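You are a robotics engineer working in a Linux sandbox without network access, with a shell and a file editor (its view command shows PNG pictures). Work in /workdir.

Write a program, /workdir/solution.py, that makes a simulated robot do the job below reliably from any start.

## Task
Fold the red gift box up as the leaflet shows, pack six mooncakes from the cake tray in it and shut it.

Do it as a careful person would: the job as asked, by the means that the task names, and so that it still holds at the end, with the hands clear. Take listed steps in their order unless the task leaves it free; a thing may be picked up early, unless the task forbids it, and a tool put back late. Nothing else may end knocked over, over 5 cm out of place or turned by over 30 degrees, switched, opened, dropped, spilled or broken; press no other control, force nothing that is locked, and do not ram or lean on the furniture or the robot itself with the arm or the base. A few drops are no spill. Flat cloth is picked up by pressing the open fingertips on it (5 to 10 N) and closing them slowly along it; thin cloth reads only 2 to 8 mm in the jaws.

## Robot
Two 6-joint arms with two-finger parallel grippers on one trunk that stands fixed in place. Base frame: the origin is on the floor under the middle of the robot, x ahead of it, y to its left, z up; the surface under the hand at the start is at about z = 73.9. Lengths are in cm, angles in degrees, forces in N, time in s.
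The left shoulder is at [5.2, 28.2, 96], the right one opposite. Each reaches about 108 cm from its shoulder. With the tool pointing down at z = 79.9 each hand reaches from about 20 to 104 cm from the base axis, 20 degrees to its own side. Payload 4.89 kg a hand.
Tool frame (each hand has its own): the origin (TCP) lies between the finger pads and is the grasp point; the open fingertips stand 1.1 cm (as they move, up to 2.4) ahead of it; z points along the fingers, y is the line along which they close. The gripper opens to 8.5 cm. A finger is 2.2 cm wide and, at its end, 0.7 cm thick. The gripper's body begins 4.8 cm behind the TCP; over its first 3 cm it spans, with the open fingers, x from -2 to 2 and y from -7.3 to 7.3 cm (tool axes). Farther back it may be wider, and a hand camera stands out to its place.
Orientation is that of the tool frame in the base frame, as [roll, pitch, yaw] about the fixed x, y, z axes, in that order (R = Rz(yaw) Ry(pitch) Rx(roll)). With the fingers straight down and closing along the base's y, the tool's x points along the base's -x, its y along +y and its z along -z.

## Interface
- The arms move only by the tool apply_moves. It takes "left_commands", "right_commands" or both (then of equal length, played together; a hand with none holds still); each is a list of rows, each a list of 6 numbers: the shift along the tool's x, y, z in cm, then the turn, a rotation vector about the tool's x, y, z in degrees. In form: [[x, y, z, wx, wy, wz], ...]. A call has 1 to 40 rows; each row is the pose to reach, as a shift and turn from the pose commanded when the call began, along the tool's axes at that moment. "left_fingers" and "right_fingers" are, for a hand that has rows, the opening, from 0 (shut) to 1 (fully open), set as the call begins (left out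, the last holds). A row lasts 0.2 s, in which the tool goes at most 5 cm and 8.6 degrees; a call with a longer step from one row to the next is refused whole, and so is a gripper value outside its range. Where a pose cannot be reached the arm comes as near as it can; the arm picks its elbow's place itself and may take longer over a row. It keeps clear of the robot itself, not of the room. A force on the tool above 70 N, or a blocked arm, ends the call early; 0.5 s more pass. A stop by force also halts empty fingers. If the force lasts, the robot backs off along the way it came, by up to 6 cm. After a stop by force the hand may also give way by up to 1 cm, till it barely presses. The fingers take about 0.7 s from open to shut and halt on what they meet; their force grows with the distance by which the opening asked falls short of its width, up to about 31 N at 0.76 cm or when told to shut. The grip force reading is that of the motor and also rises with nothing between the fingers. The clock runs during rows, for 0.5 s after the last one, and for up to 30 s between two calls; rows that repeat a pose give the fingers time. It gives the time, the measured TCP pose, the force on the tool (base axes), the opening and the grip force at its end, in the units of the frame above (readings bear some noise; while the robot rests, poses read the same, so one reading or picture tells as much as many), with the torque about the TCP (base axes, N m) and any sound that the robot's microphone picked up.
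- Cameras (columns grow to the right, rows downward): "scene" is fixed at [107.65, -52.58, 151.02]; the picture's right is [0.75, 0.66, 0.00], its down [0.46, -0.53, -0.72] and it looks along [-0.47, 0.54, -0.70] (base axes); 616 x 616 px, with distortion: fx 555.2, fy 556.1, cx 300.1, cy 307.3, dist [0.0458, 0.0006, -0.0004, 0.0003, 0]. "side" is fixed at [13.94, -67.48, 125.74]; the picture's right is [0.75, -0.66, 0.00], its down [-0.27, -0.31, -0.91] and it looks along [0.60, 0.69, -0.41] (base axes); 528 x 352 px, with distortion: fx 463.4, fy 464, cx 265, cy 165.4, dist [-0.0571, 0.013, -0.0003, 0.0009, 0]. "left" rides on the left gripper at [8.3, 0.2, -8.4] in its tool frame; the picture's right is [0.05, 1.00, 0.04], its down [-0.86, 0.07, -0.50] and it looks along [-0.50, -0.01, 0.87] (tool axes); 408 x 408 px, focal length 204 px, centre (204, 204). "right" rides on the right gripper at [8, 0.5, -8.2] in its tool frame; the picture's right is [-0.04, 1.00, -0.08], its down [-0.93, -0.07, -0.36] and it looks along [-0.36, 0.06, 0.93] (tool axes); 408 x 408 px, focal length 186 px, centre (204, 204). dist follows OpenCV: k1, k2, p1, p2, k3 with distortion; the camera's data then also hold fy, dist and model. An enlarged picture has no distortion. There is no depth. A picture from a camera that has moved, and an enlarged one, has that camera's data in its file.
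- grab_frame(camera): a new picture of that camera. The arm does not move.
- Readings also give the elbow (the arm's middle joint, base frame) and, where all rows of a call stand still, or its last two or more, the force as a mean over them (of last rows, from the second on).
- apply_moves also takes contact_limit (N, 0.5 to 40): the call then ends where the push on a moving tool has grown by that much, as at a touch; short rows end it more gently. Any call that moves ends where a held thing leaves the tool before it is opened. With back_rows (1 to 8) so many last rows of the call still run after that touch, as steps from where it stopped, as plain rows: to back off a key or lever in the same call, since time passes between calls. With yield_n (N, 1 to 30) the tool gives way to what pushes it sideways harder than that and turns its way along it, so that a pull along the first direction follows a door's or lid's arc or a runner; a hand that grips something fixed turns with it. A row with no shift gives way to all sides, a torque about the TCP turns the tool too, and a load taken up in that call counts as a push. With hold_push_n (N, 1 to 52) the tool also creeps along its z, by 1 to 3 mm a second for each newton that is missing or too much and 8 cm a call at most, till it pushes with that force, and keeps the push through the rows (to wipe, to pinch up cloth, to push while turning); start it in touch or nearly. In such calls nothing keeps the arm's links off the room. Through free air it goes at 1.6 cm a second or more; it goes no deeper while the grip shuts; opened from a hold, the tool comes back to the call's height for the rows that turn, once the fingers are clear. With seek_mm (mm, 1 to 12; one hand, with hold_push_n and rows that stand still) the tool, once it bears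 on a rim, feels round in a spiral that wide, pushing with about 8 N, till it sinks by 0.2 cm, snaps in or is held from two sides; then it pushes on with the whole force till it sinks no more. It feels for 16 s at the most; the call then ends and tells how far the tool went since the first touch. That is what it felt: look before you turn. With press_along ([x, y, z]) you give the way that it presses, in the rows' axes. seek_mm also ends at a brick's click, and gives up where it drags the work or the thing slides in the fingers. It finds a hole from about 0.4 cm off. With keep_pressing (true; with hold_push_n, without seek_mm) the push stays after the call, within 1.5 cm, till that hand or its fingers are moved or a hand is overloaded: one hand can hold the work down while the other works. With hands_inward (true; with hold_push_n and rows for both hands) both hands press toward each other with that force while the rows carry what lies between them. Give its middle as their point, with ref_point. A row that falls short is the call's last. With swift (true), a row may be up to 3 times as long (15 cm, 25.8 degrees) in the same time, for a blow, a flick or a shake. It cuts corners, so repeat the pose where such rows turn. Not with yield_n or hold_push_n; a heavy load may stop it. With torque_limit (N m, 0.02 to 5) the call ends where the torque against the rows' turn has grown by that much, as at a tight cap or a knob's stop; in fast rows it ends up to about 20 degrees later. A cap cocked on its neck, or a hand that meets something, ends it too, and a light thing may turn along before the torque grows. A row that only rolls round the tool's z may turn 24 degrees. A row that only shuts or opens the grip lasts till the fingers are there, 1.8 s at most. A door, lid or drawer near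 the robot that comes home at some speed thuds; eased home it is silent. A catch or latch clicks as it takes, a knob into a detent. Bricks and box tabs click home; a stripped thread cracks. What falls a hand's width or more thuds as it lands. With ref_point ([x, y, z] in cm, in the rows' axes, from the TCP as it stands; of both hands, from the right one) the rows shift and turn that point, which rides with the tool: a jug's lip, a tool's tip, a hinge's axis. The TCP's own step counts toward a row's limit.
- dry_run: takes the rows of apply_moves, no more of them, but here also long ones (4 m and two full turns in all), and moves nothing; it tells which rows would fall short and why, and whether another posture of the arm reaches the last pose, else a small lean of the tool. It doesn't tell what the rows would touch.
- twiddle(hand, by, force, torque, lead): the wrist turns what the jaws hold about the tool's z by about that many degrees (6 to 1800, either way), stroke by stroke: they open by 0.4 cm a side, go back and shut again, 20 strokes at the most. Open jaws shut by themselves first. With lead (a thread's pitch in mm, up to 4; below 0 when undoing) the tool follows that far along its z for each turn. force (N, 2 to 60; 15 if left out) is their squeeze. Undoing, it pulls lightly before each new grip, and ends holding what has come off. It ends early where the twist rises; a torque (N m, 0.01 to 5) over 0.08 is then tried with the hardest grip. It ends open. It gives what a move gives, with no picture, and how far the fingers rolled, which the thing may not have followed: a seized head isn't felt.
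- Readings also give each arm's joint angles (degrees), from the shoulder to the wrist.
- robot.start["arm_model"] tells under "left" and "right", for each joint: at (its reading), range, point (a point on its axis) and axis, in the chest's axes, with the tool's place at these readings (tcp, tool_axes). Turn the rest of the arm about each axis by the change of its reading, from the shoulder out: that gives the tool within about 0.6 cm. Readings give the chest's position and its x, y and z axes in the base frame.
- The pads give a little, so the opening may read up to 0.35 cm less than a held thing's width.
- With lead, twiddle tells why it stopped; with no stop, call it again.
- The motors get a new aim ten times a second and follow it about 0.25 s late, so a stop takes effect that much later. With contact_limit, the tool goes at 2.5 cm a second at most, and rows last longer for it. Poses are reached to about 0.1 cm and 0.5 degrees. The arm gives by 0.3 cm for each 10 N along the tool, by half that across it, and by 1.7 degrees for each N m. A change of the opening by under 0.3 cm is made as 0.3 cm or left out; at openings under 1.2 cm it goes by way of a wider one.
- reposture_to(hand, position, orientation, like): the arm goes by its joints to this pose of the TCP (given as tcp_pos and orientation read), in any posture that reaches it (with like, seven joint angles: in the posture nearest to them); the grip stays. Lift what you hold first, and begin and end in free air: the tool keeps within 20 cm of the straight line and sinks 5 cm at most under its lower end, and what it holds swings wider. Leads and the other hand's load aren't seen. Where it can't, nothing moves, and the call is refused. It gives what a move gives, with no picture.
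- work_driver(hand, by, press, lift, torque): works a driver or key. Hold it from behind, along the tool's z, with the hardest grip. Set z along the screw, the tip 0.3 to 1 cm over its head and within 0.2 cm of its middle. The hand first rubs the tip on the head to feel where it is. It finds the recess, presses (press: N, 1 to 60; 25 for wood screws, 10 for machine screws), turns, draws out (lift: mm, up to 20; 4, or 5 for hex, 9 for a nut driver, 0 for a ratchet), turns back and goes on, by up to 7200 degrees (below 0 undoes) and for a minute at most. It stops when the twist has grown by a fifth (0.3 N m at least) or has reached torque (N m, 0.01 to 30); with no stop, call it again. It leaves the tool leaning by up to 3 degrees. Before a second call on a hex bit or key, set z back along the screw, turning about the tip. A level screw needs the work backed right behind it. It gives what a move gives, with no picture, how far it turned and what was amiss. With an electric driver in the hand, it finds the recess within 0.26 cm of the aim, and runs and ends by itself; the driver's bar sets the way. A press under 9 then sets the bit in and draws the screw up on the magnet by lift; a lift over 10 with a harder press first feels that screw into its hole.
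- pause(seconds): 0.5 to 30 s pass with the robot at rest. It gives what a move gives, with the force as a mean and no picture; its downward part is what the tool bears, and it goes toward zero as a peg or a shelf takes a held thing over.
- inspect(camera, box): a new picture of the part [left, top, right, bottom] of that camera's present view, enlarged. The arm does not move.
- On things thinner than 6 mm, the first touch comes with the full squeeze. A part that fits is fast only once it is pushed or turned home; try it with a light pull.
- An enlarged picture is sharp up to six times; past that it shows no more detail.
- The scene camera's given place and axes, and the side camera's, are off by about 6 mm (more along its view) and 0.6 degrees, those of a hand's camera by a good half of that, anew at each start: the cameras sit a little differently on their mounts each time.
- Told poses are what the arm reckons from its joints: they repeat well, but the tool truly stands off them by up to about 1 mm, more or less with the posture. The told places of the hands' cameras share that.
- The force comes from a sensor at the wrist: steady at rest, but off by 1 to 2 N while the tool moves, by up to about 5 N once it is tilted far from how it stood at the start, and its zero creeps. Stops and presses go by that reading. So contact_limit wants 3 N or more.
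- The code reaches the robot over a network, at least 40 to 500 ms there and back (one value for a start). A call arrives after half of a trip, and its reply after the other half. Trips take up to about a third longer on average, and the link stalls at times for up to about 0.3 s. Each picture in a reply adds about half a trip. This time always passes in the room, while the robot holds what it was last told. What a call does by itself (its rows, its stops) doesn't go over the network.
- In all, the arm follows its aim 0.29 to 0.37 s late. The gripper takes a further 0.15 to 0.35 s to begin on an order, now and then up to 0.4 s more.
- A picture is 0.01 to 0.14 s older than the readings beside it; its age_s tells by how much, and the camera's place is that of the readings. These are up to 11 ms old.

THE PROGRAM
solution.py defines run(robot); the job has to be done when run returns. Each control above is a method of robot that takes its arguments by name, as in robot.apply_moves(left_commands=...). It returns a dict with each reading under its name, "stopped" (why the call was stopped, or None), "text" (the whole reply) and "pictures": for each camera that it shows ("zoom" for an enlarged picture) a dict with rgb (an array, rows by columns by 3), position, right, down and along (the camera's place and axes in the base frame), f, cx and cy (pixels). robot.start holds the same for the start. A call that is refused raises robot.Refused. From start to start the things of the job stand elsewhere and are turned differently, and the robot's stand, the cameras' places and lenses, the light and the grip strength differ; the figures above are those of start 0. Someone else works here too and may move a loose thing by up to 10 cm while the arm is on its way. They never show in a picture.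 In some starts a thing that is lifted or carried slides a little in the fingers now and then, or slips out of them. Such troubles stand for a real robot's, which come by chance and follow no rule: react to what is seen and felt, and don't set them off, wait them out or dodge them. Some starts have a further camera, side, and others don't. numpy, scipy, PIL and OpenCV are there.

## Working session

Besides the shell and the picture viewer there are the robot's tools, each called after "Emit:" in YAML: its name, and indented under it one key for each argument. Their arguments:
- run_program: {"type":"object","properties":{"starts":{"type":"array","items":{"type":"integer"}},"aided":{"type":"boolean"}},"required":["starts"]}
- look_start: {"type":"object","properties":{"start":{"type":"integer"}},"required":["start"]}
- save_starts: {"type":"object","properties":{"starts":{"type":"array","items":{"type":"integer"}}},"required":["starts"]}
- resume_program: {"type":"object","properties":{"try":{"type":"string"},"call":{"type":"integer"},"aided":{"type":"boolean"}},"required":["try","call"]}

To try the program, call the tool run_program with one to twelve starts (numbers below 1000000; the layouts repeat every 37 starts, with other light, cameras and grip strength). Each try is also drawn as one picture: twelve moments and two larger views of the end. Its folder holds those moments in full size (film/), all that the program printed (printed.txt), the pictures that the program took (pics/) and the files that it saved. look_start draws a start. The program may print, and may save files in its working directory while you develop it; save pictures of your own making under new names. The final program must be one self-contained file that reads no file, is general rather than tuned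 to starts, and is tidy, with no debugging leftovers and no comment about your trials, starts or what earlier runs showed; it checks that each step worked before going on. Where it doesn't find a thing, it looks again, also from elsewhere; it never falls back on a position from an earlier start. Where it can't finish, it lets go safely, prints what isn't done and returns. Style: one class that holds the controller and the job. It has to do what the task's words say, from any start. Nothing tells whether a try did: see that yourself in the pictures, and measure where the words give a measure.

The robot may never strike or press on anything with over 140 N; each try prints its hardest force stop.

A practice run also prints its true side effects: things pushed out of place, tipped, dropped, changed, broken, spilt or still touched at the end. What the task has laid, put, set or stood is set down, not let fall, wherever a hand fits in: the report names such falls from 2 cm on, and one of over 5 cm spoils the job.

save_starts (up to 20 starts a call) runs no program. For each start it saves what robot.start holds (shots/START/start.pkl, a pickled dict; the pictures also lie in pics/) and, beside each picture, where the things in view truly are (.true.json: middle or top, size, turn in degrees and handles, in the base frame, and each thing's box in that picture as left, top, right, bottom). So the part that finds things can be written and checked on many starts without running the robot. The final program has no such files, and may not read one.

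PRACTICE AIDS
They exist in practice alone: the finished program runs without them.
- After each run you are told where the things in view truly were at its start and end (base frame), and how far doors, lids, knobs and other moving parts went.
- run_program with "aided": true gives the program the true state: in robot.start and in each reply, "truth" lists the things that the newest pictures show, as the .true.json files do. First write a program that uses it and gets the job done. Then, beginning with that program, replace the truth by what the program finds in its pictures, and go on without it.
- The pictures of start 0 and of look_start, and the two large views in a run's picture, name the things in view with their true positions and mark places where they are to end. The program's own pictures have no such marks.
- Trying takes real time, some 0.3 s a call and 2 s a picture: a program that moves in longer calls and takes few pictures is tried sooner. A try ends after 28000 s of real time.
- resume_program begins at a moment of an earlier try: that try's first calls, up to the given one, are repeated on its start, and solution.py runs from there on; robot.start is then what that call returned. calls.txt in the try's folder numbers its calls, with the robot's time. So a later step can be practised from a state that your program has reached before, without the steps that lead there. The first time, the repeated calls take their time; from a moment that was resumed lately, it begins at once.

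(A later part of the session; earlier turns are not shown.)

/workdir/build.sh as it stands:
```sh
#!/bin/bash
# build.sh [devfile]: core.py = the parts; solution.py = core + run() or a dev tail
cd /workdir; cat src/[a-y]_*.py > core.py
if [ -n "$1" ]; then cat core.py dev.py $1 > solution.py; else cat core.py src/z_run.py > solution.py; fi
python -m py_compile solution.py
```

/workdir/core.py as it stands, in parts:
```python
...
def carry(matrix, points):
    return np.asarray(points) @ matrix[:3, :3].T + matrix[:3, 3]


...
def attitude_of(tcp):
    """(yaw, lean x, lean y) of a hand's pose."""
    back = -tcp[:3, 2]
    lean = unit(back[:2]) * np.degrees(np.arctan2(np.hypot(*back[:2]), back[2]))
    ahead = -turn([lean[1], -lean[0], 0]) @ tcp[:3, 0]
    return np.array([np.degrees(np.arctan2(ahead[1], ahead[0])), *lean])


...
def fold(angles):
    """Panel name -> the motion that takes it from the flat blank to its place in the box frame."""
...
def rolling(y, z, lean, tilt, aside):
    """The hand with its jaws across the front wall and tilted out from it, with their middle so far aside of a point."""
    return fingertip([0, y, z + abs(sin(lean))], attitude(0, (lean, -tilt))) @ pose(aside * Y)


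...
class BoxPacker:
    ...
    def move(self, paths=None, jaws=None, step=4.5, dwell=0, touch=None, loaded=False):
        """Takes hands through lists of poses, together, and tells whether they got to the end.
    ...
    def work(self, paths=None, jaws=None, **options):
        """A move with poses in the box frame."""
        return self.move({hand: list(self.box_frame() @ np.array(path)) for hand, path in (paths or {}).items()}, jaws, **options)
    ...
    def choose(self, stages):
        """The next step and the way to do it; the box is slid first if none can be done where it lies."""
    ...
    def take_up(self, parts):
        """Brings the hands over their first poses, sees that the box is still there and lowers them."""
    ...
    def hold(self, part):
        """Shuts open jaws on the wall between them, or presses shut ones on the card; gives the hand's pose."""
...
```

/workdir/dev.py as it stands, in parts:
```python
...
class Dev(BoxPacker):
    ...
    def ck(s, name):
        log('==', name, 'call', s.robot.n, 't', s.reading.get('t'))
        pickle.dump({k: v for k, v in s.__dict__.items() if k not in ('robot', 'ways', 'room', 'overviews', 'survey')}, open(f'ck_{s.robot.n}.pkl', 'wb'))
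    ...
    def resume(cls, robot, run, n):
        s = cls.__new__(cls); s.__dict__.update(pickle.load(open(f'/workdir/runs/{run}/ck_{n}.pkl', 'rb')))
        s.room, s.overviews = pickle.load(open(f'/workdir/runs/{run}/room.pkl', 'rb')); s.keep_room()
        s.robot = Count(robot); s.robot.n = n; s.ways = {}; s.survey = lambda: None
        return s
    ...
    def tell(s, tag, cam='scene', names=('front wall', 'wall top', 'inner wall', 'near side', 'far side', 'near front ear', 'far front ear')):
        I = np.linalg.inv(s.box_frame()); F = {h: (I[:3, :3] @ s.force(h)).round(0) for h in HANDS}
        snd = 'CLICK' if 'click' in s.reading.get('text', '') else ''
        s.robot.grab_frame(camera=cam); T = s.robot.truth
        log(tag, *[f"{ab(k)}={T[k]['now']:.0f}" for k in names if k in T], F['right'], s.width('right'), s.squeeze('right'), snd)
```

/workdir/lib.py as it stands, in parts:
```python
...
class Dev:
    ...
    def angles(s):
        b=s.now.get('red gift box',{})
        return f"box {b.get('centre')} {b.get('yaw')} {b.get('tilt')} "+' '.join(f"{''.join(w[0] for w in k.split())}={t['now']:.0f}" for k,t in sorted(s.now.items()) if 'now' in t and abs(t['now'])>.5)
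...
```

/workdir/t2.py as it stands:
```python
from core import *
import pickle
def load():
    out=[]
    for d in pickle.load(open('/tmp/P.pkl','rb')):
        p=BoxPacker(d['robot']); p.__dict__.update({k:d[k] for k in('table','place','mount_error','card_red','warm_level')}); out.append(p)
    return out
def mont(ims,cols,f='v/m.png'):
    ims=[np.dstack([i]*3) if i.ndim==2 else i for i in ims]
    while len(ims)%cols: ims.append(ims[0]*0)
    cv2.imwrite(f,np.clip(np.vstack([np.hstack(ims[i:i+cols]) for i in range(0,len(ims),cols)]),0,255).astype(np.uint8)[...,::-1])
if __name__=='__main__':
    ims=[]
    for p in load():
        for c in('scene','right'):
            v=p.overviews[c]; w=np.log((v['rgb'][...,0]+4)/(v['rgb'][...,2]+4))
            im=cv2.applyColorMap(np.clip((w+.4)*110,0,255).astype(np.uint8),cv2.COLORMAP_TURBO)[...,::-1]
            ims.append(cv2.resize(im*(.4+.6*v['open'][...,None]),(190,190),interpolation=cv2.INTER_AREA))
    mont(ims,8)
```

```bash
cd /workdir && cat src/g_pack.py src/z_run.py src/d_room.py
```

```text
    # ---------------------------------------------------------------- packing

    def in_box(self, point):
        return np.all(np.abs(carry(np.linalg.inv(self.box_frame()), point)[:2]) < (9.6, 7.2))

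    def view_cakes(self, middle):
        """Views of a spot on the table from two sides and from afar."""
        views = []
        for yaw in (60, -20):
            self.travel({"right": self.lookout("right", middle, yaw, 20)}, {"right": 8.5})
            views.append(self.snap("right"))
        return [*views, self.snap("scene", np.append(middle[:2], self.table))]

    def find_cakes(self):
        """Looks for the cakes that are not yet in the box, from above their last place and on the way to the box."""
        for middle in (self.tray, (self.tray + self.place[:2]) / 2):
            views = self.view_cakes(middle)
            found = [cake for cake in self.spot_cakes(views, middle, 26) if not self.in_box(cake) and self.inland(cake) > 0]
            if found:
                self.cakes = self.measure_cakes(views[:2], found[:len(self.slots)], resize=len(self.slots) == CAKES)
                self.tray = np.mean(self.cakes, 0)[:2]
                return
        raise RuntimeError("no further cake is to be found")

    def count_cakes(self):
        """Looks which places in the box are still empty, and notes the cakes that lie between places."""
        views = self.view_cakes(self.place)[:2]
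        self.look()
        found = [cake for cake in self.spot_cakes(views, self.place, 12, CARD) if self.in_box(cake)][:CAKES]
        apart = cdist(np.reshape(found, (-1, 3))[:, :2], carry(self.box_frame(), SLOTS)[:, :2]) > 1.3
        self.slots = [slot for slot, empty in zip(SLOTS, apart.all(0)) if empty]
        self.cakes = [cake for cake, astray in zip(found, apart.all(1)) if astray]

    def grasp_for(self, cake, others, slot):
        """The yaw and lean that reach a cake and its slot and leave the fingers most room."""
        target = self.place[2] + 45
        options = list(itertools.product(target + np.arange(-105, 76, 15), (0, 12, 20)))
        picks = np.array([on_cake(cake + self.table * Z, *option) for option in options])
        drops = [self.box_frame() @ on_cake(slot, 45, lean) for _, lean in options]
        opening = self.cake_size[0] + 1.2
        room = self.clearance([Part("right", opening, [*(pose(3.5 * Z) @ picks), *drops])]).reshape(2, -1).min(0)
        things = [carry(self.box_frame(), self.box_points(self.angles))]
        things += [other + COMPASS * self.cake_size[0] / 2 + Z * (self.table + 1.5) for other in others]
        spheres = self.hand_spheres("right", opening)
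        free = [np.min(cdist(carry(pick, spheres[:, :3]), np.vstack(things)).min(1) - spheres[:, 3]) for pick in picks]
        effort = [abs(yaw - target) / 300 + lean / 50 for yaw, lean in options]
        return options[np.argmax(3 * np.minimum(room, 0) + np.minimum(free, 0.5) - effort)]

    def pick_cake(self, slot):
        """Takes the next cake in a grip too light to dent it; gives the hand's lean, or None if the cake has gone."""
        def urgency(cake):
            beyond_reach = max(0, -self.posture("right", on_cake(cake + self.table * Z, 0, 0), 0)[2][0])
            return np.linalg.norm(cake[:2] - self.place[:2]) - 50 * beyond_reach

        cake, *self.cakes = sorted(self.cakes, key=urgency)
        yaw, lean = self.grasp_for(cake, self.cakes, slot)
        self.travel({"right": self.lifted(on_cake(cake + self.table * Z, yaw, lean), 12)}, {"right": self.cake_size[0] + 1.2})
        views = [self.snap("right")]
        seen = [spot for spot in self.spot_cakes(views, cake, 4, cake[2]) if np.linalg.norm(spot - cake) < 1]
        if not seen:
            self.cakes = []
            return None
        cake = self.measure_cakes(views, seen[:1])[0]
        if not self.move({"right": [on_cake(cake + (self.table + up) * Z, yaw, lean) for up in (4, 0)]}, touch=4):
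            raise RuntimeError("the fingers met something beside a cake")
        opening = self.cake_size[0]
        for _ in range(7):
            self.move(jaws={"right": opening}, dwell=2)
            squeeze = self.squeeze("right")
            if squeeze > 2.3:
                return lean
            self.move(jaws={"right": opening + 0.35}, dwell=1)  # the jaws make no small step but by way of a larger one
            opening -= (3.8 - squeeze) / 22
        raise RuntimeError("the jaws found no cake")

    def lay_cake(self, slot, lean):
        """Carries the held cake low to the front wall, over it and down to its slot; tells whether it got there."""
        start = np.linalg.inv(self.box_frame()) @ self.aim["right"]
        low, high, gate = TRAY + self.cake_size[1] + 0.7, WALL + 1.3, np.array([slot[0], -12, 0])
        stops = [] if self.in_box(self.aim["right"][:3, 3]) else [gate + low * Z, gate + high * Z]
        path = [on_cake(stop, 45, lean) for stop in (*stops, slot + high * Z, slot + high * Z, slot + 1.2 * Z)]
        start[2, 3] = path[0][2, 3]
        if not self.work({"right": [start, start, *path]}, step=2.5, loaded=True) or self.squeeze("right") < 0.7:
            return False
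        self.work({"right": [on_cake(slot, 45, lean)]}, step=0.25, touch=3, loaded=True)
        self.move(jaws={"right": self.jaws["right"] + 0.9}, dwell=2)
        return True

    def pack_cake(self):
        """Takes one cake to the next empty place, and looks into the box after a slip and after the last one."""
        if not self.cakes:
            self.find_cakes()
        lean = self.pick_cake(self.slots[0])
        if lean is not None:
            laid = self.lay_cake(self.slots[0], lean)
            self.withdraw()
            if laid and len(self.slots) > 1:
                self.slots = self.slots[1:]
                self.look()
            else:
                self.count_cakes()

    # ---------------------------------------------------------------- the job

    def do_step(self, name, parts, expected):
        """Works one crease and sees that its panel stays where it should."""
        action, slack = {"side": (self.fold_up, 12), "wing": (self.fold_up, 7), "flap": (self.fold_up, 16),
                         "ear": (self.fold_ear, 20), "front": (self.raise_front, 15), "inner": (self.roll_front, 20),
                         "back": (self.crease_back, 12), "lid": (self.shut_lid, 5)}[name.removesuffix(" wall").split()[-1]]
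        self.take_up(parts)
        self.bent.add(name)
        action(name, *parts)
        self.angles[name] = expected
        self.withdraw()
        outermost = "front wall" if name == "inner wall" else name
        self.look([outermost])
        if self.angles[outermost] < expected - slack:
            raise RuntimeError(f"the {name} did not stay folded")
        if name == "inner wall":
            self.angles |= dict.fromkeys(LOCKED, 90)
            self.bent -= LOCKED

    def let_go(self):
        """Opens the jaws a little and lifts the hands off the work."""
        self.move(jaws={hand: min(8.5, self.width(hand) + 1.3) for hand in HANDS}, dwell=2)
        self.withdraw()

    def do_job(self):
        """Goes through the leaflet's steps, packing the cakes before the last; after a setback it looks and tries again."""
        self.survey()
        setbacks = 0
        for _ in range(60):
            try:
                name, parts = self.choose(self.stages)
                if name == "lid" and self.slots:
                    self.pack_cake()
                    continue
                self.do_step(name, parts, self.stages[0][name])
                del self.stages[0][name]
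                self.stages, setbacks = [stage for stage in self.stages if stage], 0
                if not self.stages:
                    return self.travel({})
            except RuntimeError:
                setbacks += 1
                if setbacks > 5:
                    raise
                self.let_go()
                self.cakes = []
                self.look([name for name in PANELS if name in self.bent])
                if setbacks % 2 == 0:
                    self.chart_table(self.look_round(26))
        raise RuntimeError("the work makes no headway")

    def run(self):
        try:
            self.do_job()
            print("The box is folded, packed with six mooncakes and shut.")
        except (RuntimeError, self.robot.Refused) as trouble:
            left = ", ".join(name for stage in self.stages for name in stage)
            print(f"Not done, as {trouble}. Still to fold: {left}. Cakes still to pack: {len(self.slots)}.")
            with contextlib.suppress(RuntimeError, self.robot.Refused):
                self.let_go()


def run(robot):
    BoxPacker(robot).run()

    # ---------------------------------------------------------------- seeing the cakes and the table

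    def cake_outline(self, view, cakes, diameter, height):
        """Points round each cake (x, y, height of its foot): on its top's far rim and on its foot's near rim."""
        ring = cakes[..., None, :] + COMPASS * diameter / 2
        far = (cakes - view["pose"][:3, 3]) @ COMPASS.T > -diameter / 2
        return ring + Z * (self.table + far[..., None] * height)

    def spot_cakes(self, views, middle, radius, foot=TRAY):
        """Rough places of cakes, the clearest first: where edges run along a cake's outline in the views."""
        cell = 0.25
        grids = [self.level_grid(middle, radius + 3, cell, height) for height in (foot, foot + self.cake_size[1])]
        total = count = warm = 0
        for view in views:
            fields = []
            for grid in grids:
                pixels = self.project(view, grid)
                tones = [sample(tone, pixels, 0) for tone in view["tones"]]
                slopes = [dx + 1j * dy for dx, dy in (np.gradient(cv2.GaussianBlur(tone, (0, 0), 0.8), cell) for tone in tones)]
                seen = ndimage.minimum_filter(sample(view["open"], pixels, 0) > 0.99, 5)
                fields.append((sum(slope ** 2 for slope in slopes) / (sum(abs(slope) ** 2 for slope in slopes) + 0.08) * seen, seen))
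            warm = warm + np.sign(tones[0] - self.warm_level[view["camera"]]) * seen
            for way in COMPASS[::2]:
                far = (grids[0] - view["pose"][:3, 3]) @ way > -self.cake_size[0] / 2
                shift = -np.round(way[:2] * self.cake_size[0] / 2 / cell).astype(int)
                edge, seen = (np.where(far, np.roll(top, shift, (0, 1)), np.roll(low, shift, (0, 1))) for low, top in zip(*fields))
                total, count = total + (edge / complex(*way[:2]) ** 2).real, count + seen
        score = total / (count + 4) * (ndimage.minimum_filter(warm, 7) > 0)
        peaks = (score == ndimage.maximum_filter(score, 23)) & (score > 0.33)
        self.scores = np.sort(score[peaks])[::-1]
        return list((grids[0][peaks] - Z * self.table)[np.argsort(-score[peaks])])

    def measure_cakes(self, views, cakes, resize=False):
        """Exact places of cakes from the sharpest edges near their outlines; with `resize`, their size too."""
        steps = np.arange(-0.8, 0.81, 0.05)
        cakes, size = np.array(cakes), self.cake_size.copy()
        for spread in (0.5, 0.3, 0.25):
            rows, offsets = [], []
            for view in views:
                ring = self.cake_outline(view, cakes, *size)
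                pixels = self.project(view, ring[:, :, None] + steps[:, None] * COMPASS[:, None])
                slope = np.linalg.norm([ndimage.gaussian_filter1d(sample(tone, pixels, 0), 1.5, order=1, mode="nearest")
                                        for tone in view["tones"]], axis=0)
                best = np.argmax(slope * np.exp(-(steps / spread) ** 4 / 8), -1)
                good = (sample(view["open"], pixels, 0).min(-1) > 0.99) & (slope.max(-1) > 0.0125)
                rays = ring - view["pose"][:3, 3]
                lean = np.sum(rays * COMPASS, -1) / -rays[..., 2]
                for cake, way in zip(*np.nonzero(good)):
                    rows.append(np.append(np.outer(np.arange(len(cakes)) == cake, COMPASS[way, :2]), [0.5, max(lean[cake, way], 0)]))
                    offsets.append(steps[best[cake, way]])
            prior = np.diag([0.3] * 2 * len(cakes) + [0.5 if resize else 5] * 2)
            rows, offsets = np.vstack([*rows, prior]), np.append(offsets, np.zeros(len(prior)))
            change = np.zeros(len(prior))
            for _ in range(8):
                weight = 1 / np.hypot(1, (offsets - rows @ change) / 0.1)
                change = np.linalg.lstsq(rows * weight[:, None], offsets * weight, rcond=None)[0]
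            cakes[:, :2] += change[:-2].reshape(-1, 2)
            size += change[-2:]
        if resize:
            self.cake_size = size
        return list(cakes)

    def chart_table(self, views):
        """Finds the table's edge next to the robot, the cakes, and the room that tray and leaflet take up."""
        grid = self.level_grid(self.place, 75, 1, 0)
        votes = []
        for view in views:
            warmth, seen = self.lay_out(view, view["tones"][0], grid)
            votes.append(np.sign(warmth - self.warm_level[view["camera"]]) * seen)
        close = [vote for vote, view in zip(votes, views) if view["camera"] in HANDS]
        top = np.where(np.min(close, 0) < 0, -1, np.max(close, 0))
        near = np.hypot(*(grid[..., :2] - self.place[:2]).T).T < 50
        bins, edges = np.arange(-50, 10, 0.25), []
        for yaw in np.arange(-35, 35.1, 0.5):
            inward = np.array([cos(yaw), sin(yaw)])
            profile = np.histogram((grid[near][:, :2] - self.place[:2]) @ inward, bins, weights=top[near])[0]
            rise = np.convolve(profile, np.repeat([1, -1], 40), "valid")
            edges.append((rise.max(), *inward, self.place[:2] @ inward + bins[rise.argmax() + 40]))
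        self.table_edge = np.array(max(edges)[1:])

        cakes = self.spot_cakes(views, self.place[:2] - [0, 20], 55)
        cakes = [cake for cake in cakes if self.inland(cake) > 1 and not self.in_box(cake)]
        cakes = [cake for cake in cakes if np.linalg.norm(cake - np.median(cakes[:5], 0)) < 22][:CAKES]
        self.tray = np.mean(cakes, 0)[:2] if cakes else self.beside_box("right", 0, 35)
        to_cakes = np.min([np.linalg.norm(grid[..., :2] - cake[:2], axis=-1) for cake in cakes] or [np.inf], 0)
        solid = ndimage.grey_closing((np.sum(votes, 0) <= 0) | (to_cakes < 3), 7) & (self.inland(grid) > 2)
        tall = solid & (self.inland(grid) > 20) & (to_cakes > 9)
        run = np.cumsum(tall, 0)
        run -= np.maximum.accumulate(run * ~tall, 0)
        heights = np.where(solid, np.clip(3 * run, 3, 27), -1)
        self.room = grid[0, 0], ndimage.distance_transform_edt(np.arange(40) > heights[..., None]) - 0.5

    def inland(self, points):
        """How far points lie behind the table's edge."""
        return points[..., :2] @ self.table_edge[:2] - self.table_edge[2]

    def elbow_room(self, points):
        """How far points are from the tray, the leaflet and all that is not known to be bare table."""
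        corner, distances = self.room
        return ndimage.map_coordinates(distances, np.moveaxis(points - corner, -1, 0), order=1, mode="nearest")
```

```bash
cd /workdir && cat src/c_eyes.py; cat dev.py; cat full.py; cat x1.py; cat sub.py
```

```text
    # ---------------------------------------------------------------- pictures

    @staticmethod
    def camera_pose(picture):
        return pose(picture["position"], np.transpose([picture["right"], picture["down"], picture["along"]]))

    def view(self, camera, picture):
        """A picture's redness, its tones (warmth, hue, brightness), its camera and the part of it that the robot leaves open."""
        red, green, blue = cv2.split(cv2.GaussianBlur(np.asarray(picture["rgb"], np.float32) + 4, (0, 0), 0.8))
        view = {"camera": camera, "red": (red - green) / (red + green),
                "tones": [np.log(red / blue), 2 * np.log(red / green), 0.7 * np.log(red + green)],
                "pose": self.camera_pose(picture), "dist": picture.get("dist"),
                "mount": self.measured(camera)[:3, :3] if camera in HANDS else np.eye(3),
                "focal": np.array([picture["f"], picture.get("fy") or picture["f"]]),
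                "centre": np.array([picture["cx"], picture["cy"]]) - 0.5, "open": np.ones(red.shape, np.uint8)}
        ring = np.arange(0, 360, 30)[:, None]
        for hand in HANDS:
            centres, radii, _ = self.posture(hand, self.measured(hand), self.width(hand))
            for centre, radius in zip(centres[0], radii + (0.5 if camera == hand else 0.9)):
                ray = centre - view["pose"][:3, 3]
                if ray @ view["pose"][:3, 2] > radius + 1:
                    a = unit(np.cross(ray, view["pose"][:3, 0]))
                    disc = centre + radius * (cos(ring) * a + sin(ring) * unit(np.cross(ray, a)))
                    shade(view["open"], self.project(view, disc), 0)
        return view

    def project(self, view, points, error=None):
        """Pixels of points in the base frame, with the camera's mounting error taken out."""
        error = self.mount_error[view["camera"]] if error is None else error
        axes = turn(view["mount"] @ error[3:]) @ view["pose"][:3, :3]
        seen = (points - view["pose"][:3, 3] - view["mount"] @ error[:3]) @ axes
        flat = seen[..., :2] / np.maximum(seen[..., 2:], 0.3)
        if view["dist"] is not None:
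            k1, k2, p1, p2, k3 = view["dist"]
            x, y = flat[..., :1], flat[..., 1:]
            r2 = np.minimum(x * x + y * y, 1.5)
            skew = np.concatenate([2 * p1 * x * y + p2 * (r2 + 2 * x * x), 2 * p2 * x * y + p1 * (r2 + 2 * y * y)], -1)
            flat = flat * (1 + k1 * r2 + k2 * r2 ** 2 + k3 * r2 ** 3) + skew
        return flat * view["focal"] + view["centre"]

    def snap(self, camera, middle=None, radius=32):
        """A new view; of a fixed camera, enlarged round a point if one is given."""
        if middle is None or camera in HANDS:
            return self.view(camera, self.robot.grab_frame(camera=camera)["pictures"][camera])
        whole = self.overviews[camera]
        size = np.array(whole["red"].shape[::-1])
        half = min(whole["focal"][0] * radius / np.linalg.norm(middle - whole["pose"][:3, 3]), size.min() / 2)
        centre = np.clip(self.project(whole, middle), half, size - half)
        box = [int(value) for value in (*(centre - half), *(centre + half))]
        return self.view(camera, self.robot.inspect(camera=camera, box=box)["pictures"]["zoom"])

    def level_grid(self, middle, radius, cell, height):
        """A square of points on a level plane; rows go with x and columns with y."""
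        steps = np.arange(-radius, radius + cell / 2, cell)
        x, y = np.meshgrid(middle[0] + steps, middle[1] + steps, indexing="ij")
        return np.stack([x, y, np.full_like(x, self.table + height)], -1)

    def lay_out(self, view, image, grid):
        """The values of one of a view's images at a grid's points, and which of those it sees."""
        pixels = self.project(view, grid)
        return sample(image, pixels, 0), sample(view["open"], pixels, 0) > 0.99

    # ---------------------------------------------------------------- seeing the box

    def box_frame(self, places=None):
        """The box frame in the base frame: where the box lies, or for one or many other places."""
        x, y, yaw = np.transpose(self.place if places is None else places)
        frames = np.tile(pose(self.table * Z), (*np.shape(yaw), 1, 1))
        frames[..., 0, [0, 1, 3]] = np.transpose([cos(yaw), -sin(yaw), x])
        frames[..., 1, [0, 1, 3]] = np.transpose([sin(yaw), cos(yaw), y])
        return frames

    def silhouette(self, view, place, angles):
        mask = np.zeros_like(view["open"])
        box, frames = self.box_frame(place), fold(angles)
        for name, panel in PANELS.items():
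            shade(mask, self.project(view, carry(box @ frames[name], panel[3])))
        return mask

    def search_box(self, views):
        """The place on the table where the box's shape stands out most as redder than what lies round it."""
        middle, reach = (np.array([72.0, 10.0, 0.0]), 50) if self.place is None else (self.place, 18)
        yaws = middle[2] + np.arange(-90, 91, 5)
        wide, narrow = (self.level_grid(middle, radius, 1, 0) for radius in (reach + 40, 40))
        scores = np.zeros((len(yaws), 2 * reach + 1, 2 * reach + 1))
        for view in views:
            red, seen = self.lay_out(view, view["red"], wide)
            votes = [np.float32(np.clip((red - level) / 0.03, -1, 1) * seen) for level in np.arange(0.16, 0.45, 0.04)]
            for score, yaw in zip(scores, yaws):
                mask = self.silhouette(view, [*middle[:2], yaw], self.angles)
                shape = np.float32(sample(mask, self.project(view, narrow), 0))
                ring = ndimage.maximum_filter(shape, 7) - shape
                pattern = shape - ring * shape.sum() / (ring.sum() + 1)
                score += np.max([cv2.matchTemplate(vote, pattern, cv2.TM_CCORR) for vote in votes], 0)
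        best, row, column = np.unravel_index(np.argmax(scores), scores.shape)
        return np.array([middle[0] + row - reach, middle[1] + column - reach, yaws[best]])

    def match_outline(self, view, place, angles, reach):
        """Pairs points on the model's outline with the nearest red-to-not-red edges within `reach` cm.

        Gives the points' panels, the points in the flat blank, the edges' pixels and outward
        normals, the cm that a pixel spans, and the number of outline points that are in sight.
        """
        box, frames = self.box_frame(place), fold(angles)
        owner, flat, points, ways = [], [], [], []
        for index, (name, (rim, along)) in enumerate(RIMS.items()):
            frame = box @ frames[name]
            face = rim + Z * CARD / 2 * np.sign(frame[:3, 2] @ (view["pose"][:3, 3] - carry(frame, rim[0])))
            owner += [index] * len(rim)
            flat.append(face), points.append(carry(frame, face)), ways.append(along @ frame[:3, :3].T)
        owner, flat, points, ways = np.array(owner), np.vstack(flat), np.vstack(points), np.vstack(ways)
        pixels = self.project(view, points)
        normals = unit(self.project(view, points + 0.1 * ways) - pixels) @ np.array([[0, 1], [-1, 0]])
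        scale = (points - view["pose"][:3, 3]) @ view["pose"][:3, 2] / view["focal"][0]
        mask = self.silhouette(view, place, angles)
        ahead, behind = (sample(mask, pixels + sign * np.array([2.5, 4, 6])[:, None, None] * normals).mean(0) for sign in (1, -1))
        normals[ahead > behind] *= -1
        keep = (np.minimum(ahead, behind) < 0.05) & (np.maximum(ahead, behind) > 0.6) & (scale * view["focal"][0] > 4)
        keep &= sample(view["open"], pixels, 0) > 0.99
        owner, flat, pixels, normals, scale = owner[keep], flat[keep], pixels[keep], normals[keep], scale[keep]
        if keep.sum() < 5:
            return owner[:0], flat[:0], pixels[:0], normals[:0], scale[:0], 0
        steps = np.arange(-40, 40.1, 0.5)
        line = pixels[:, None] + steps[:, None] * normals[:, None]
        red = np.where(sample(view["open"], line, 0) > 0.99, sample(view["red"], line), np.nan)
        drop = -ndimage.gaussian_filter1d(red, 2, axis=1, order=1, truncate=3)
        inside, beyond = np.roll(red, 6, 1), np.roll(red, -6, 1)
        table, card = self.card_red[view["camera"]]
        level = (table + card) / 2
        good = (inside > level) & (beyond < level + 0.2 * (card - table)) & (drop > 0.04 * (card - table))
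        offset = np.abs(steps) / np.maximum(reach / scale, 2.5)[:, None]
        merit = np.where(good & (offset < 1), drop * (1 - 0.3 * offset ** 2), 0)
        best, rows = np.clip(merit.argmax(1), 1, len(steps) - 2), np.arange(len(merit))
        before, peak, after = (drop[rows, best + k] for k in (-1, 0, 1))
        found = (merit.max(1) > 0) & (2 * peak > before + after)
        shift = steps[best] + 0.25 * np.clip((after - before) / np.where(found, 2 * peak - before - after, 1), -2, 2)
        edges = pixels + shift[:, None] * normals
        return owner[found], flat[found], edges[found], normals[found], scale[found], len(found)

    def learn_colours(self, views, place):
        """Notes how the card, the table round it and the grey things look to each camera."""
        for camera in {view["camera"] for view in views}:
            card, table, rest = [], [], []
            for view in (view for view in views if view["camera"] == camera):
                mask, colours = self.silhouette(view, place, self.angles), np.dstack([view["red"], view["tones"][0]])
                ring = cv2.dilate(mask, np.ones((49, 49))) - cv2.dilate(mask, np.ones((19, 19)))
                for pixels, region in ((card, cv2.erode(mask, np.ones((9, 9)))), (table, ring), (rest, 1 - mask)):
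                    pixels.append(colours[(region & view["open"]) > 0])
            card, table, rest = np.vstack(card), np.vstack(table), np.vstack(rest)[:, 1]
            if min(len(card), len(table)) > 300:
                self.card_red[camera], warmths = zip(np.percentile(table, 65, 0), np.median(card, 0))
                grey = np.median(np.append(rest[rest < min(warmths) - 0.4], min(warmths) - 0.6))
                self.warm_level[camera] = (min(warmths) + grey) / 2

    def fit_box(self, views, place, calibrate=False):
        """Fits the box's place and bent creases, or else the cameras' mounts, to its outline in the views.

        Gives the place, the angles, the mounting errors and, for each view, how many points of
        the outline agree and how many are in sight.
        """
        views = [view for view in views if view["camera"] in self.card_red]
        creases = sorted(self.bent)
        cameras = sorted({view["camera"] for view in views}) if calibrate else []
        guess = np.concatenate([place, [self.angles[name] for name in creases], np.zeros(6 * len(cameras))])
        doubt = np.concatenate([[2, 2, 6], [8] * len(creases), *([[0.6] * 6] * len(cameras))])

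        def unpack(values):
            errors = values[3 + len(creases):].reshape(-1, 6)
            return values[:3], self.angles | dict(zip(creases, values[3:])), self.mount_error | dict(zip(cameras, errors))

        def misfits(values, matches):
            where, angles, errors = unpack(values)
            folded = fold(angles)
            frames = self.box_frame(where) @ np.array([folded[name] for name in PANELS])
            for view, (owner, flat, edges, normals, scale, _) in zip(views, matches):
                points = np.einsum("nij,nj->ni", frames[owner, :3, :3], flat) + frames[owner, :3, 3]
                yield np.sum((self.project(view, points, errors[view["camera"]]) - edges) * normals, 1) * scale

        def cost(values, matches, tolerance):
            misfit = np.concatenate(list(misfits(values, matches)))
            return np.append(misfit / (1 + (misfit / tolerance) ** 2) ** 0.4, 0.15 * (values - guess) / doubt)

        values, kept = guess, self.mount_error
        for reach in (2.2, 1.2, 0.6, 0.4):
            where, angles, self.mount_error = unpack(values)
            matches = [self.match_outline(view, where, angles, reach) for view in views]
            values = optimize.least_squares(cost, values, args=(matches, reach / 3), x_scale=doubt, max_nfev=8).x
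        counts = [(np.sum(np.abs(misfit) < 0.2), match[-1]) for misfit, match in zip(misfits(values, matches), matches)]
        result = *unpack(values), np.array(counts)
        self.mount_error = kept
        return result


    def likely_angle(self, views, crease):
        """The angle of one crease at which the box's silhouette best covers what is red."""
        choices = np.append(self.angles[crease], np.arange(-48 if crease.endswith("ear") else 0, 97, 8))
        cover = np.append(4.0, np.zeros(len(choices) - 1))
        for view in views:
            table, card = self.card_red[view["camera"]]
            pixel = np.linalg.norm(view["pose"][:3, 3] - self.box_frame()[:3, 3]) / view["focal"][0]
            vote = np.clip(4 * (view["red"] - table) / (card - table) - 2, -1, 1) * view["open"] * pixel ** 2
            cover += [np.sum(vote * self.silhouette(view, self.place, self.angles | {crease: angle})) for angle in choices]
        return choices[cover.argmax()]

    def recognise(self, views, place, creases=()):
        """Takes over the box's place and angles if they agree with the views; `creases` may be at any angle."""
        known = self.place, self.angles
        self.place, self.angles, _, counts = self.fit_box(views, place)
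        for crease in creases:
            angle = self.likely_angle(views, crease)
            if abs(angle - self.angles[crease]) > 8:
                self.angles[crease] = angle
                self.place, self.angles, _, counts = self.fit_box(views, self.place)
        agreeing, in_sight = counts.sum(0)
        if agreeing < max(60, 0.62 * in_sight):
            self.place, self.angles = known
            return False
        return True

    def look(self, creases=()):
        """Finds the box anew: where it was, else round about, else with the hands out of the way."""
        for _ in range(2):
            views = [self.snap(camera, carry(self.box_frame(), 5 * Y)) for camera in (*HANDS, "scene")]
            if self.recognise(views, self.place, creases) or self.recognise(views, self.search_box(views), creases):
                return
            self.travel({hand: self.lookout(hand, self.beside_box(hand)) for hand in HANDS})
            creases = [name for name in PANELS if name in self.bent]
        raise RuntimeError("the box is not to be made out")


import pickle, time, builtins, traceback
from PIL import Image
np.set_printoptions(precision=2, suppress=True, linewidth=220)
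def log(*a):
    with open('log.txt', 'a') as f: builtins.print(*a, file=f)
def ab(name): return ''.join(w[0] for w in name.split()) + ('g' if name.endswith('wing') else '')
class Count:
    def __init__(s, r): s._r = r; s.n = 0; s.start = r.start; s.Refused = r.Refused; s.truth = {}; s.cakes = []; s.pics = []
    def __getattr__(s, k):
        f = getattr(s._r, k)
        def g(**kw):
            s.n += 1; r = f(**kw)
            if r.get('stopped'): log('   STOP', s.n, r['stopped'][:130])
            if 'heard' in r.get('text', ''): log('   ', s.n, [l for l in r['text'].split('\n') if 'heard' in l][0][:80])
            if k == 'apply_moves': s.truth = {}
            tr = r.get('truth') if r.get('pictures') else None
            if tr:
                tr = tr['things'] if isinstance(tr, dict) else tr
                s.cakes = [t for t in tr if t['name'] == 'mooncake']
                s.truth.update({t['name'].replace('red gift box ', '').replace('left', 'near').replace('right', 'far').replace('lid ', ''): t for t in tr})
            return r
        return g
class Dev(BoxPacker):
    verbose = True
    def ck(s, name):
        log('==', name, 'call', s.robot.n, 't', s.reading.get('t'))
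        pickle.dump({k: v for k, v in s.__dict__.items() if k not in ('robot', 'ways', 'room', 'overviews', 'survey')}, open(f'ck_{s.robot.n}.pkl', 'wb'))
    @classmethod
    def resume(cls, robot, run, n):
        s = cls.__new__(cls); s.__dict__.update(pickle.load(open(f'/workdir/runs/{run}/ck_{n}.pkl', 'rb')))
        s.room, s.overviews = pickle.load(open(f'/workdir/runs/{run}/room.pkl', 'rb')); s.keep_room()
        s.robot = Count(robot); s.robot.n = n; s.ways = {}; s.survey = lambda: None
        return s
    def keep_room(s):
        pickle.dump(((s.room[0], s.room[1].astype(np.float32)), {'scene': {**s.overviews['scene'], 'tones': None}}), open('room.pkl', 'wb'))
    def view(s, camera, picture):
        v = super().view(camera, picture); v['n'] = s.robot.n
        with open('views.pkl', 'ab') as f: pickle.dump((s.robot.n, camera, {k: x for k, x in picture.items() if k != 'rgb'}, {k: x for k, x in s.reading.items() if k[:4] in ('left', 'righ')}), f)
        return v
    def chart_table(s, views):
        super().chart_table(views); s.keep_room(); log('chart', round(s.table, 2), s.table_edge, s.tray, s.scores[:9], s.mount_error)
    def choose(s, stages):
        s.ck('choose'); name, parts = super().choose(stages)
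        log('  ', name, [(p.hand[0], attitude_of(p.poses[0]).round().tolist()) for p in parts], s.rate([parts], [s.place])[1]); return name, parts
    def slide(s, place, parts):
        log('   slide', s.place, '->', place, parts.hand, parts.opening, s.under_tray()); super().slide(place, parts)
    def fit_box(s, views, place, calibrate=False):
        r = super().fit_box(views, place, calibrate); s.counts = r[3]
        if calibrate: log('   calib', r[0], r[3].tolist())
        return r
    def recognise(s, views, place, creases=()):
        before = dict(s.angles)
        ok = super().recognise(views, place, creases); T = s.robot.truth; extra = ''
        with open('looks.pkl', 'ab') as f: pickle.dump(([v['n'] for v in views], place, before, set(s.bent), list(creases), T), f)
        if 'red gift box' in T:
            b = T['red gift box']; extra = f"err {s.place - [*b['centre'][:2], b['yaw']]}"
        ang = ' '.join(f"{ab(k)}={s.angles[k]:.0f}" + (f"/{T[k]['now']:.0f}" if k in T else '') for k in PANELS if k in s.bent)
        log('   look' if ok else '   LOOK FAILED', s.robot.n, s.place, extra, ' '.join(f'{a}/{b}' for a, b in s.counts), ang); return ok
    def move(s, paths=None, jaws=None, **k):
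        ok = super().move(paths, jaws, **k)
        who = [f.name for f in traceback.extract_stack() if f.name not in ('move', 'work', 'stroke')][-1]
        I = np.linalg.inv(s.box_frame()) if s.place is not None else np.eye(4)
        line = f"      m {s.robot.n} {who} " + ' '.join(f"{h[0]}{carry(I @ s.measured(h), 2.4 * Z).round(1)} F{(I[:3, :3] @ s.force(h)).round(0)} w{s.width(h)}/{s.squeeze(h)}" for h in HANDS)
        with open('moves.txt', 'a') as f: builtins.print(re.sub(r' +', ' ', line), file=f)
        for h in HANDS:
            g = gap(s.aim[h], s.measured(h))
            if g[0] > 1.2 or g[1] > 4 or np.linalg.norm(s.force(h)) > 30: log('   OFF', s.robot.n, who, h, np.round(g, 1), s.force(h))
        return ok
    def spot_cakes(s, views, *a):
        r = super().spot_cakes(views, *a); log('   spot', s.robot.n, s.scores[:9]); return r
    def measure_cakes(s, views, cakes, resize=False):
        r = super().measure_cakes(views, cakes, resize)
        if s.robot.cakes:
            tc = np.array([c['centre'][:2] for c in s.robot.cakes]); m = np.array(r)[:, :2]
            log('   cakes', (m - tc[cdist(m, tc).argmin(1)]).round(2).tolist(), s.cake_size, s.robot.cakes[0]['size'])
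        elif resize: log('   size', s.cake_size)
        return r
    def lay_cake(s, slot, lean):
        log('   grip', s.width('right'), s.squeeze('right'), 'lean', lean); ok = super().lay_cake(slot, lean)
        if not ok: log('   SLIP')
        return ok
    def count_cakes(s):
        super().count_cakes(); log('   count: empty', len(s.slots), 'astray', s.cakes)
    def let_go(s):
        log('   TROUBLE', s.robot.n, traceback.format_exc().strip().split('\n')[-1]); super().let_go()
    def tell(s, tag, cam='scene', names=('front wall', 'wall top', 'inner wall', 'near side', 'far side', 'near front ear', 'far front ear')):
        I = np.linalg.inv(s.box_frame()); F = {h: (I[:3, :3] @ s.force(h)).round(0) for h in HANDS}
        snd = 'CLICK' if 'click' in s.reading.get('text', '') else ''
        s.robot.grab_frame(camera=cam); T = s.robot.truth
        log(tag, *[f"{ab(k)}={T[k]['now']:.0f}" for k in names if k in T], F['right'], s.width('right'), s.squeeze('right'), snd)
def run(robot):
    Dev(Count(robot)).run()
def run(robot):
    s = Dev.resume(robot, '030_start8', 137)
    name, (worker, holder) = s.choose(s.stages); worker = worker._replace(opening=2.9); s.take_up((worker, holder))
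    hand, opening, poses = worker; lean = 0
    s.hold(holder)
    for u, z, tilt in [(-6, 5.5, 35), (-3, 6.3, 35), (-1, 6.7, 35), (0, 6.7, 35), (0.9, 6.4, 35), (1.5, 5.85, 35), (2, 5.0, 32), (2.2, 4.3, 24), (2.2, 3.6, 16), (2.2, 2.8, 8), (2.2, 1.7, 0), (2.2, 0.6, 0)]:
        s.work({hand: [rolling(u - 7.2, z, lean, tilt, -opening / 2)]}, step=0.6, dwell=1)
        if u > -2: s.tell(f'a {u:.1f} {z:.1f}', 'right')
    for width in (1.8, 1.4, 1, 0, 2, 4):
        s.work({hand: [rolling(-7.3, 0.6, lean, 0, max(width, 0.7) / 2 if width < 2 else .35)]}, {hand: width}, step=0.6, dwell=2); s.tell(f'b {width}', 'right')
def sub(f,*pairs):
    f='/workdir/'+f; s=open(f).read()
    for a,b in pairs:
        assert a in s,(f,a); s=s.replace(a,b)
    open(f,'w').write(s)
def block(f,a,b,new):
    f='/workdir/'+f; s=open(f).read(); i=s.index(a); j=s.index(b,i+1) if b else len(s)
    open(f,'w').write(s[:i]+new+s[j:])
```

```bash
cd /workdir && cat rep.py rv.py mock.py t4.py layouts.py; ls runs | tail -30
```

```text
# rep.py RUNPREFIX : compact story of each try
import sys,glob,re
for d in sorted(glob.glob('runs/'+sys.argv[1]+'*')):
    try: L=open(d+'/log.txt').read().split('\n')
    except FileNotFoundError: print(d,'no log'); continue
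    out=[]; last=''
    for l in L:
        s=l.strip()
        if s.startswith('=='): call=s.split()[3]
        elif re.match(r'(near|far|front|inner|back|flap|lid)',s):
            n=s.split(' [')[0]; out.append(''.join(w[0] for w in n.split())+('g' if 'wing' in n else '')+'@'+call)
        elif s.startswith('slide'): out.append('>')
        elif s.startswith(('TROUBLE','OFF','SLIP','count')): out.append('\n    '+re.sub(' +',' ',s.replace('RuntimeError: ',''))[:110]+' |')
        elif s.startswith('LOOK FAILED'): out.append('LF'+s.split()[2])
        elif 'heard' in s: out.append('('+s.split('heard:')[-1].strip()[:14]+')')
        if s.startswith(('look','LOOK')): last=s
    print(d[5:],' '.join(out)); print('   ',re.sub(' +',' ',last)[:230]); print('   ',open(d+'/printed.txt').read().strip()[-200:])
# rebuilds the program's state and views from a try's folder
import sys,glob,pickle,os; sys.path.insert(0,'/workdir')
from core import *
from PIL import Image
np.set_printoptions(precision=2,suppress=True,linewidth=200)
def many(f):
    out=[]
    with open(f,'rb') as h:
        while True:
            try: out.append(pickle.load(h))
            except EOFError: return out
class Try:
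    def __init__(s,run):
        s.d='/workdir/runs/'+run; V=[v for v in many(s.d+'/views.pkl')]
        fs=sorted((f for f in glob.glob(s.d+'/pics/*.png')),key=lambda f:int(os.path.basename(f).split('_')[0]))
        V=[v for v in V if v[0]>0]; fs=fs[len(fs)-len(V):]
        s.V={v[0]:(*v,f) for v,f in zip(V,fs)}
        s.cks=sorted(int(f.split('ck_')[1][:-4]) for f in glob.glob(s.d+'/ck_*'))
    def state(s,n):
        n=max([c for c in s.cks if c<=n] or s.cks[:1]); p=BoxPacker.__new__(BoxPacker); p.__dict__.update(pickle.load(open(f'{s.d}/ck_{n}.pkl','rb')))
        p.room,p.overviews=pickle.load(open(s.d+'/room.pkl','rb')); p.ways={}; return p
    def rgb(s,n): return np.array(Image.open(s.V[n][4]).convert('RGB'))
    def view(s,p,n):
        _,cam,pic,reading,f=s.V[n]; p.reading=reading; v=p.view(cam,{**pic,'rgb':s.rgb(n)}); v['rgb']=s.rgb(n); return v
def mont(ims,cols=4,S=400):
    o=[]
    for im in ims:
        k=S/max(im.shape[:2]); im=cv2.resize(im,None,fx=k,fy=k,interpolation=cv2.INTER_AREA if k<1 else cv2.INTER_LINEAR); z=np.zeros((S,S,3),np.uint8); z[:im.shape[0],:im.shape[1]]=im[:S,:S]; o.append(z)
    while len(o)%cols: o.append(o[0]*0)
    Image.fromarray(np.vstack([np.hstack(o[i:i+cols]) for i in range(0,len(o),cols)])).save('/workdir/v/m.png')
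# kinematic mock: checks the control flow, row limits and routes offline
import os,sys,time; os.makedirs('/tmp/mock',exist_ok=True); sys.path.insert(0,'/workdir')
from core import *
from layouts import *
from t2 import load
class Robot:
    class Refused(Exception): pass
    def __init__(s,st): s.start=st; s.r=dict(st); s.n=0; s.t=0; s.T={h:pose(st[h+'_tcp_pos'],Rotation.from_euler('xyz',st[h+'_orientation'],degrees=True).as_matrix()) for h in HANDS}
    def apply_moves(s,**k):
        s.n+=1; s.r=dict(s.r); s.r['stopped']=None
        for h in HANDS:
            if h+'_commands' in k:
                R=np.array(k[h+'_commands']); assert 1<=len(R)<=40; prev=s.T[h]
                for r in R:
                    T=s.T[h]@pose(r[:3],turn(r[3:])); g=gap(prev,T); assert g[0]<5 and g[1]<8.6,g; prev=T
                s.T[h]=T; s.r[h+'_tcp_pos']=T[:3,3]; s.r[h+'_orientation']=Rotation.from_matrix(T[:3,:3]).as_euler('xyz',degrees=True)
                s.r[h+'_wrist_force']=[0,0,15*(carry(T,2.4*Z)[2]<s.table+.2)]
            if h+'_fingers' in k: s.r[h+'_gripper_width']=max(.6,8.5*k[h+'_fingers']); s.r[h+'_finger_force']=4
        s.t+=.2*len(R)+.7
        return s.r
for i,q in enumerate(load()):
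    if len(sys.argv)>1 and str(i) not in sys.argv[1:]: continue
    p=q; p.robot=Robot(start(i)); p.robot.table=p.table; t=time.time()
    tc=[np.array([*c['centre'][:2],TRAY]) for c in truth(i)['cakes']]
    def survey():
        for yaw, height in ((0, 13), (55, 26), (-55, 26)): p.travel({hand: p.lookout(hand, p.beside_box(hand), yaw, height) for hand in HANDS},dict.fromkeys(HANDS,0))
        p.chart_table([v for c,v in p.overviews.items() if c!='side' and c in p.warm_level])
        p.spot_cakes=lambda v,m,r,f=TRAY:[c for c in tc if np.linalg.norm(c[:2]-m[:2])<r]
        p.measure_cakes=lambda v,c,resize=False:c
    p.survey=survey; p.look=lambda *a,**k:None; p.snap=lambda *a,**k:None
    lay=p.lay_cake
    def lay2(slot,lean):
        j=np.argmin([np.linalg.norm(c[:2]-p.aim['right'][:2,3]) for c in tc]); tc[j]=carry(p.box_frame(),slot)-p.table*Z; return lay(slot,lean)
    p.lay_cake=lay2
    def lg():
        import traceback; print(traceback.format_exc()[-900:]); raise SystemExit
    p.let_go=lg
    print(i,end=' ')
    try: p.do_job()
    except SystemExit: pass
    print(p.robot.n,round(p.robot.t),round(time.time()-t),end=' | ')
from t2 import *
import time,sys
np.set_printoptions(precision=0,suppress=True,linewidth=200)
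for i,q in enumerate(load()):
    if len(sys.argv)>1 and str(i) not in sys.argv[1:]: continue
    p=q; p.chart_table([v for c,v in p.overviews.items() if c!='side' and c in p.warm_level]); t=time.time()
    out=[str(i),str(p.place)]
    def slide(place,way): u='T'*int(p.under_tray()); p.place=place; out.append(f'>{place}{way.hand[0]}{u}')
    p.slide=slide
    stages=[dict(s) for s in STAGES]
    try:
        while stages:
            name,way=p.choose(stages); p.angles[name]=stages[0].pop(name)
            if name=='inner wall': p.angles|={'front wall':90,'wall top':90}
            out.append(''.join(w[0] for w in name.split())+':'+way[0].hand[0]+str([w is way for w in p.ways[name]].index(True)))
            stages=[s for s in stages if s]
    except RuntimeError as e: out.append(str(e))
    print(*out,round(time.time()-t))
for k,w in p.ways.items():
    if w[0][1].opening==0 and k!='lid': print(k,*[f"{j}{x[1].hand[0]}{attitude_of(x[1].poses[0])}".replace(' ','').replace('.',',') for j,x in enumerate(w)])
p.room=np.zeros(3),np.full((1,1,1),99.); p.table_edge[2]=30
print({k:[round(float(p.rate([x],[[65,10,0]])[1][0]),1) for x in w[:4]] for k,w in p.ways.items()})
import json,glob,pickle,numpy as np
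def truth(i):
    T={};cakes=[]
    for f in glob.glob(f'/workdir/shots/{i}/pics/*.true.json'):
        for t in json.load(open(f))['things']:
            T[t['name']]=t
            if t['name']=='mooncake' and t['centre'] not in [c['centre'] for c in cakes]: cakes.append(t)
    T['cakes']=cakes
    return T
def start(i): return pickle.load(open(f'/workdir/shots/{i}/start.pkl','rb'))
018_start0
019_start0
020_start0
021_start0
022_start0
023_start0
024_start0
025_start14
025_start17
025_start8
026_start14
026_start17
027_start0
028_start0
028_start12
028_start16
028_start5
029_start0
029_start16
029_start5
029_start9
030_start10
030_start12
030_start19
030_start2
030_start8
030_start9
031_start8
032_start8
033_start8
```

```bash
cd /workdir && cat runs/031_start8/log.txt | cut -c1-170 | tail -40; echo ------; cat runs/032_start8/log.txt | cut -c1-170 | tail -40
```

```text
== choose call 137 t 232.9
------
== choose call 137 t 232.9
   inner wall [('r', [0.0, -0.0, -35.0]), ('l', [-90.0, -0.0, 20.0])] [0.71]
   look 141 [62.62 35.96 -1.42] err [ 0.02  0.06 -0.42] 72/87 245/282 215/227 fw=41/38 ns=83 nfe=90/92 nbe=93 fs=81/82 ffe=88/88 fbe=91/93
a -7.3 8.6 fw=78 wt=18 iw=18 fs=90 nfe=92 ffe=89 [ 1. -1. -2.] 4.19 0.1 
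a -6.5 8.5 fw=82 wt=18 iw=18 fs=90 nfe=92 ffe=89 [ 1. -1. -1.] 4.19 0.0 
a -5.7 8.2 fw=86 wt=20 iw=20 fs=90 nfe=92 ffe=89 [ 1. -0. -1.] 4.19 0.1 
a -5.1 7.8 fw=90 wt=22 iw=22 fs=90 nfe=92 ffe=90 [ 2. -1.  0.] 4.19 0.1 
a -4.6 7.2 fw=90 wt=28 iw=27 fs=90 nfe=93 ffe=90 [ 1. -1.  1.] 4.19 1.0 
a -4.2 6.5 fw=90 wt=33 iw=36 fs=90 nfe=94 ffe=90 [ 2. -1.  2.] 4.22 0.6 
a -4.0 5.7 fw=90 wt=38 iw=45 fs=90 nfe=94 ffe=90 [1. 1. 2.] 4.22 1.6 
b 3.8 27 3.0 fw=90 wt=42 iw=61 fs=90 nfe=93 ffe=91 [ 2. -1.  2.] 3.83 0.6 
b 3.4 18 2.7 fw=90 wt=42 iw=79 ns=85 fs=90 nfe=92 ffe=91 [ 1. -0.  2.] 3.46 0.8 
b 3.05 12 2.4 fw=90 wt=40 iw=94 ns=86 fs=90 nfe=92 ffe=91 [-0. -0.  3.] 3.07 0.7 
b 2.7 6 2.0 fw=90 wt=40 iw=105 ns=86 fs=90 nfe=91 ffe=91 [-0. -0.  3.] 2.71 0.9 
b 2.4 0 1.7 fw=90 wt=40 iw=112 ns=87 fs=90 nfe=91 ffe=91 [ 0. -2.  4.] 2.48 1.2 
b 2.4 0 1.3 fw=90 wt=39 iw=116 ns=87 fs=90 nfe=90 ffe=91 [-0. -1.  3.] 2.48 1.5 
b 2.4 0 1 fw=90 wt=39 iw=118 ns=87 fs=90 nfe=90 ffe=91 [-0. -1.  3.] 2.48 1.0 
b 2.4 0 0.6 fw=90 wt=38 iw=119 ns=87 fs=90 nfe=90 ffe=91 [-0. -0.  2.] 2.48 1.6 
b 1.8 0 0.6 fw=90 wt=38 iw=126 ns=88 fs=90 nfe=90 ffe=90 [-0. -0. -0.] 1.85 2.6 
b 1.4 0 0.6 fw=90 wt=42 iw=127 ns=88 fs=90 nfe=90 ffe=90 [-1. -1.  0.] 1.39 3.4 
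b 1 0 0.6 fw=90 wt=46 iw=127 ns=88 fs=90 nfe=90 ffe=90 [-1. -1.  0.] 1.09 2.5 
b 0 0 0.6 fw=90 wt=54 iw=126 ns=88 fs=90 nfe=90 ffe=90 [-1. -1.  0.] 0.63 37.2 
```

```bash
cd /workdir && cat > x1.py <<'EOF'
def run(robot):
    s = Dev.resume(robot, '030_start8', 137)
    name, (worker, holder) = s.choose(s.stages); s.take_up((worker, holder))
    hand, opening, poses = worker
    lean = attitude_of(poses[0])[1]
    creases = "front wall", "wall top", "inner wall"
    start = [s.angles[crease] for crease in creases]
    states = [*np.linspace(start, [90, *start[1:]], 5), *np.linspace([90, *start[1:]], [90, 45, 45], 7)[1:]]
    spots = [carry(fold(s.angles | dict(zip(creases, state)))[name], -15.7 * Y) for state in states]
    s.hold(holder)
    s.work({hand: [rolling(y, z, lean, 35, -opening / 2) for _, y, z in spots]}, step=1)
    for width, tilt, z in ((3.4, 18, 2.7), (2.4, 0, 1.7), (1.8, 0, 1.7), (1.4, 0, 1.7), (1, 0, 1.7), (0, 0, 1.7)):
        s.work({hand: [rolling(-7.3, z, lean, tilt, max(width, 0.7) / 2)]}, {hand: width}, step=0.6, dwell=2)
    s.tell('pinched', 'right'); s.ck('pinched')
    for z in (1.4, 1.1, 0.8, 0.5, 0.2):
        s.work({hand: [rolling(-7.3, z, lean, 0, 0.35)]}, step=0.3, dwell=2); s.tell(f'drag {z}', 'right')
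    s.ck('dragged')
    for w in (1, 2, 4):
        s.move(jaws={hand: w}, dwell=2); s.tell(f'open {w}', 'right')
EOF
./build.sh x1.py
```

```text
(no output)
```

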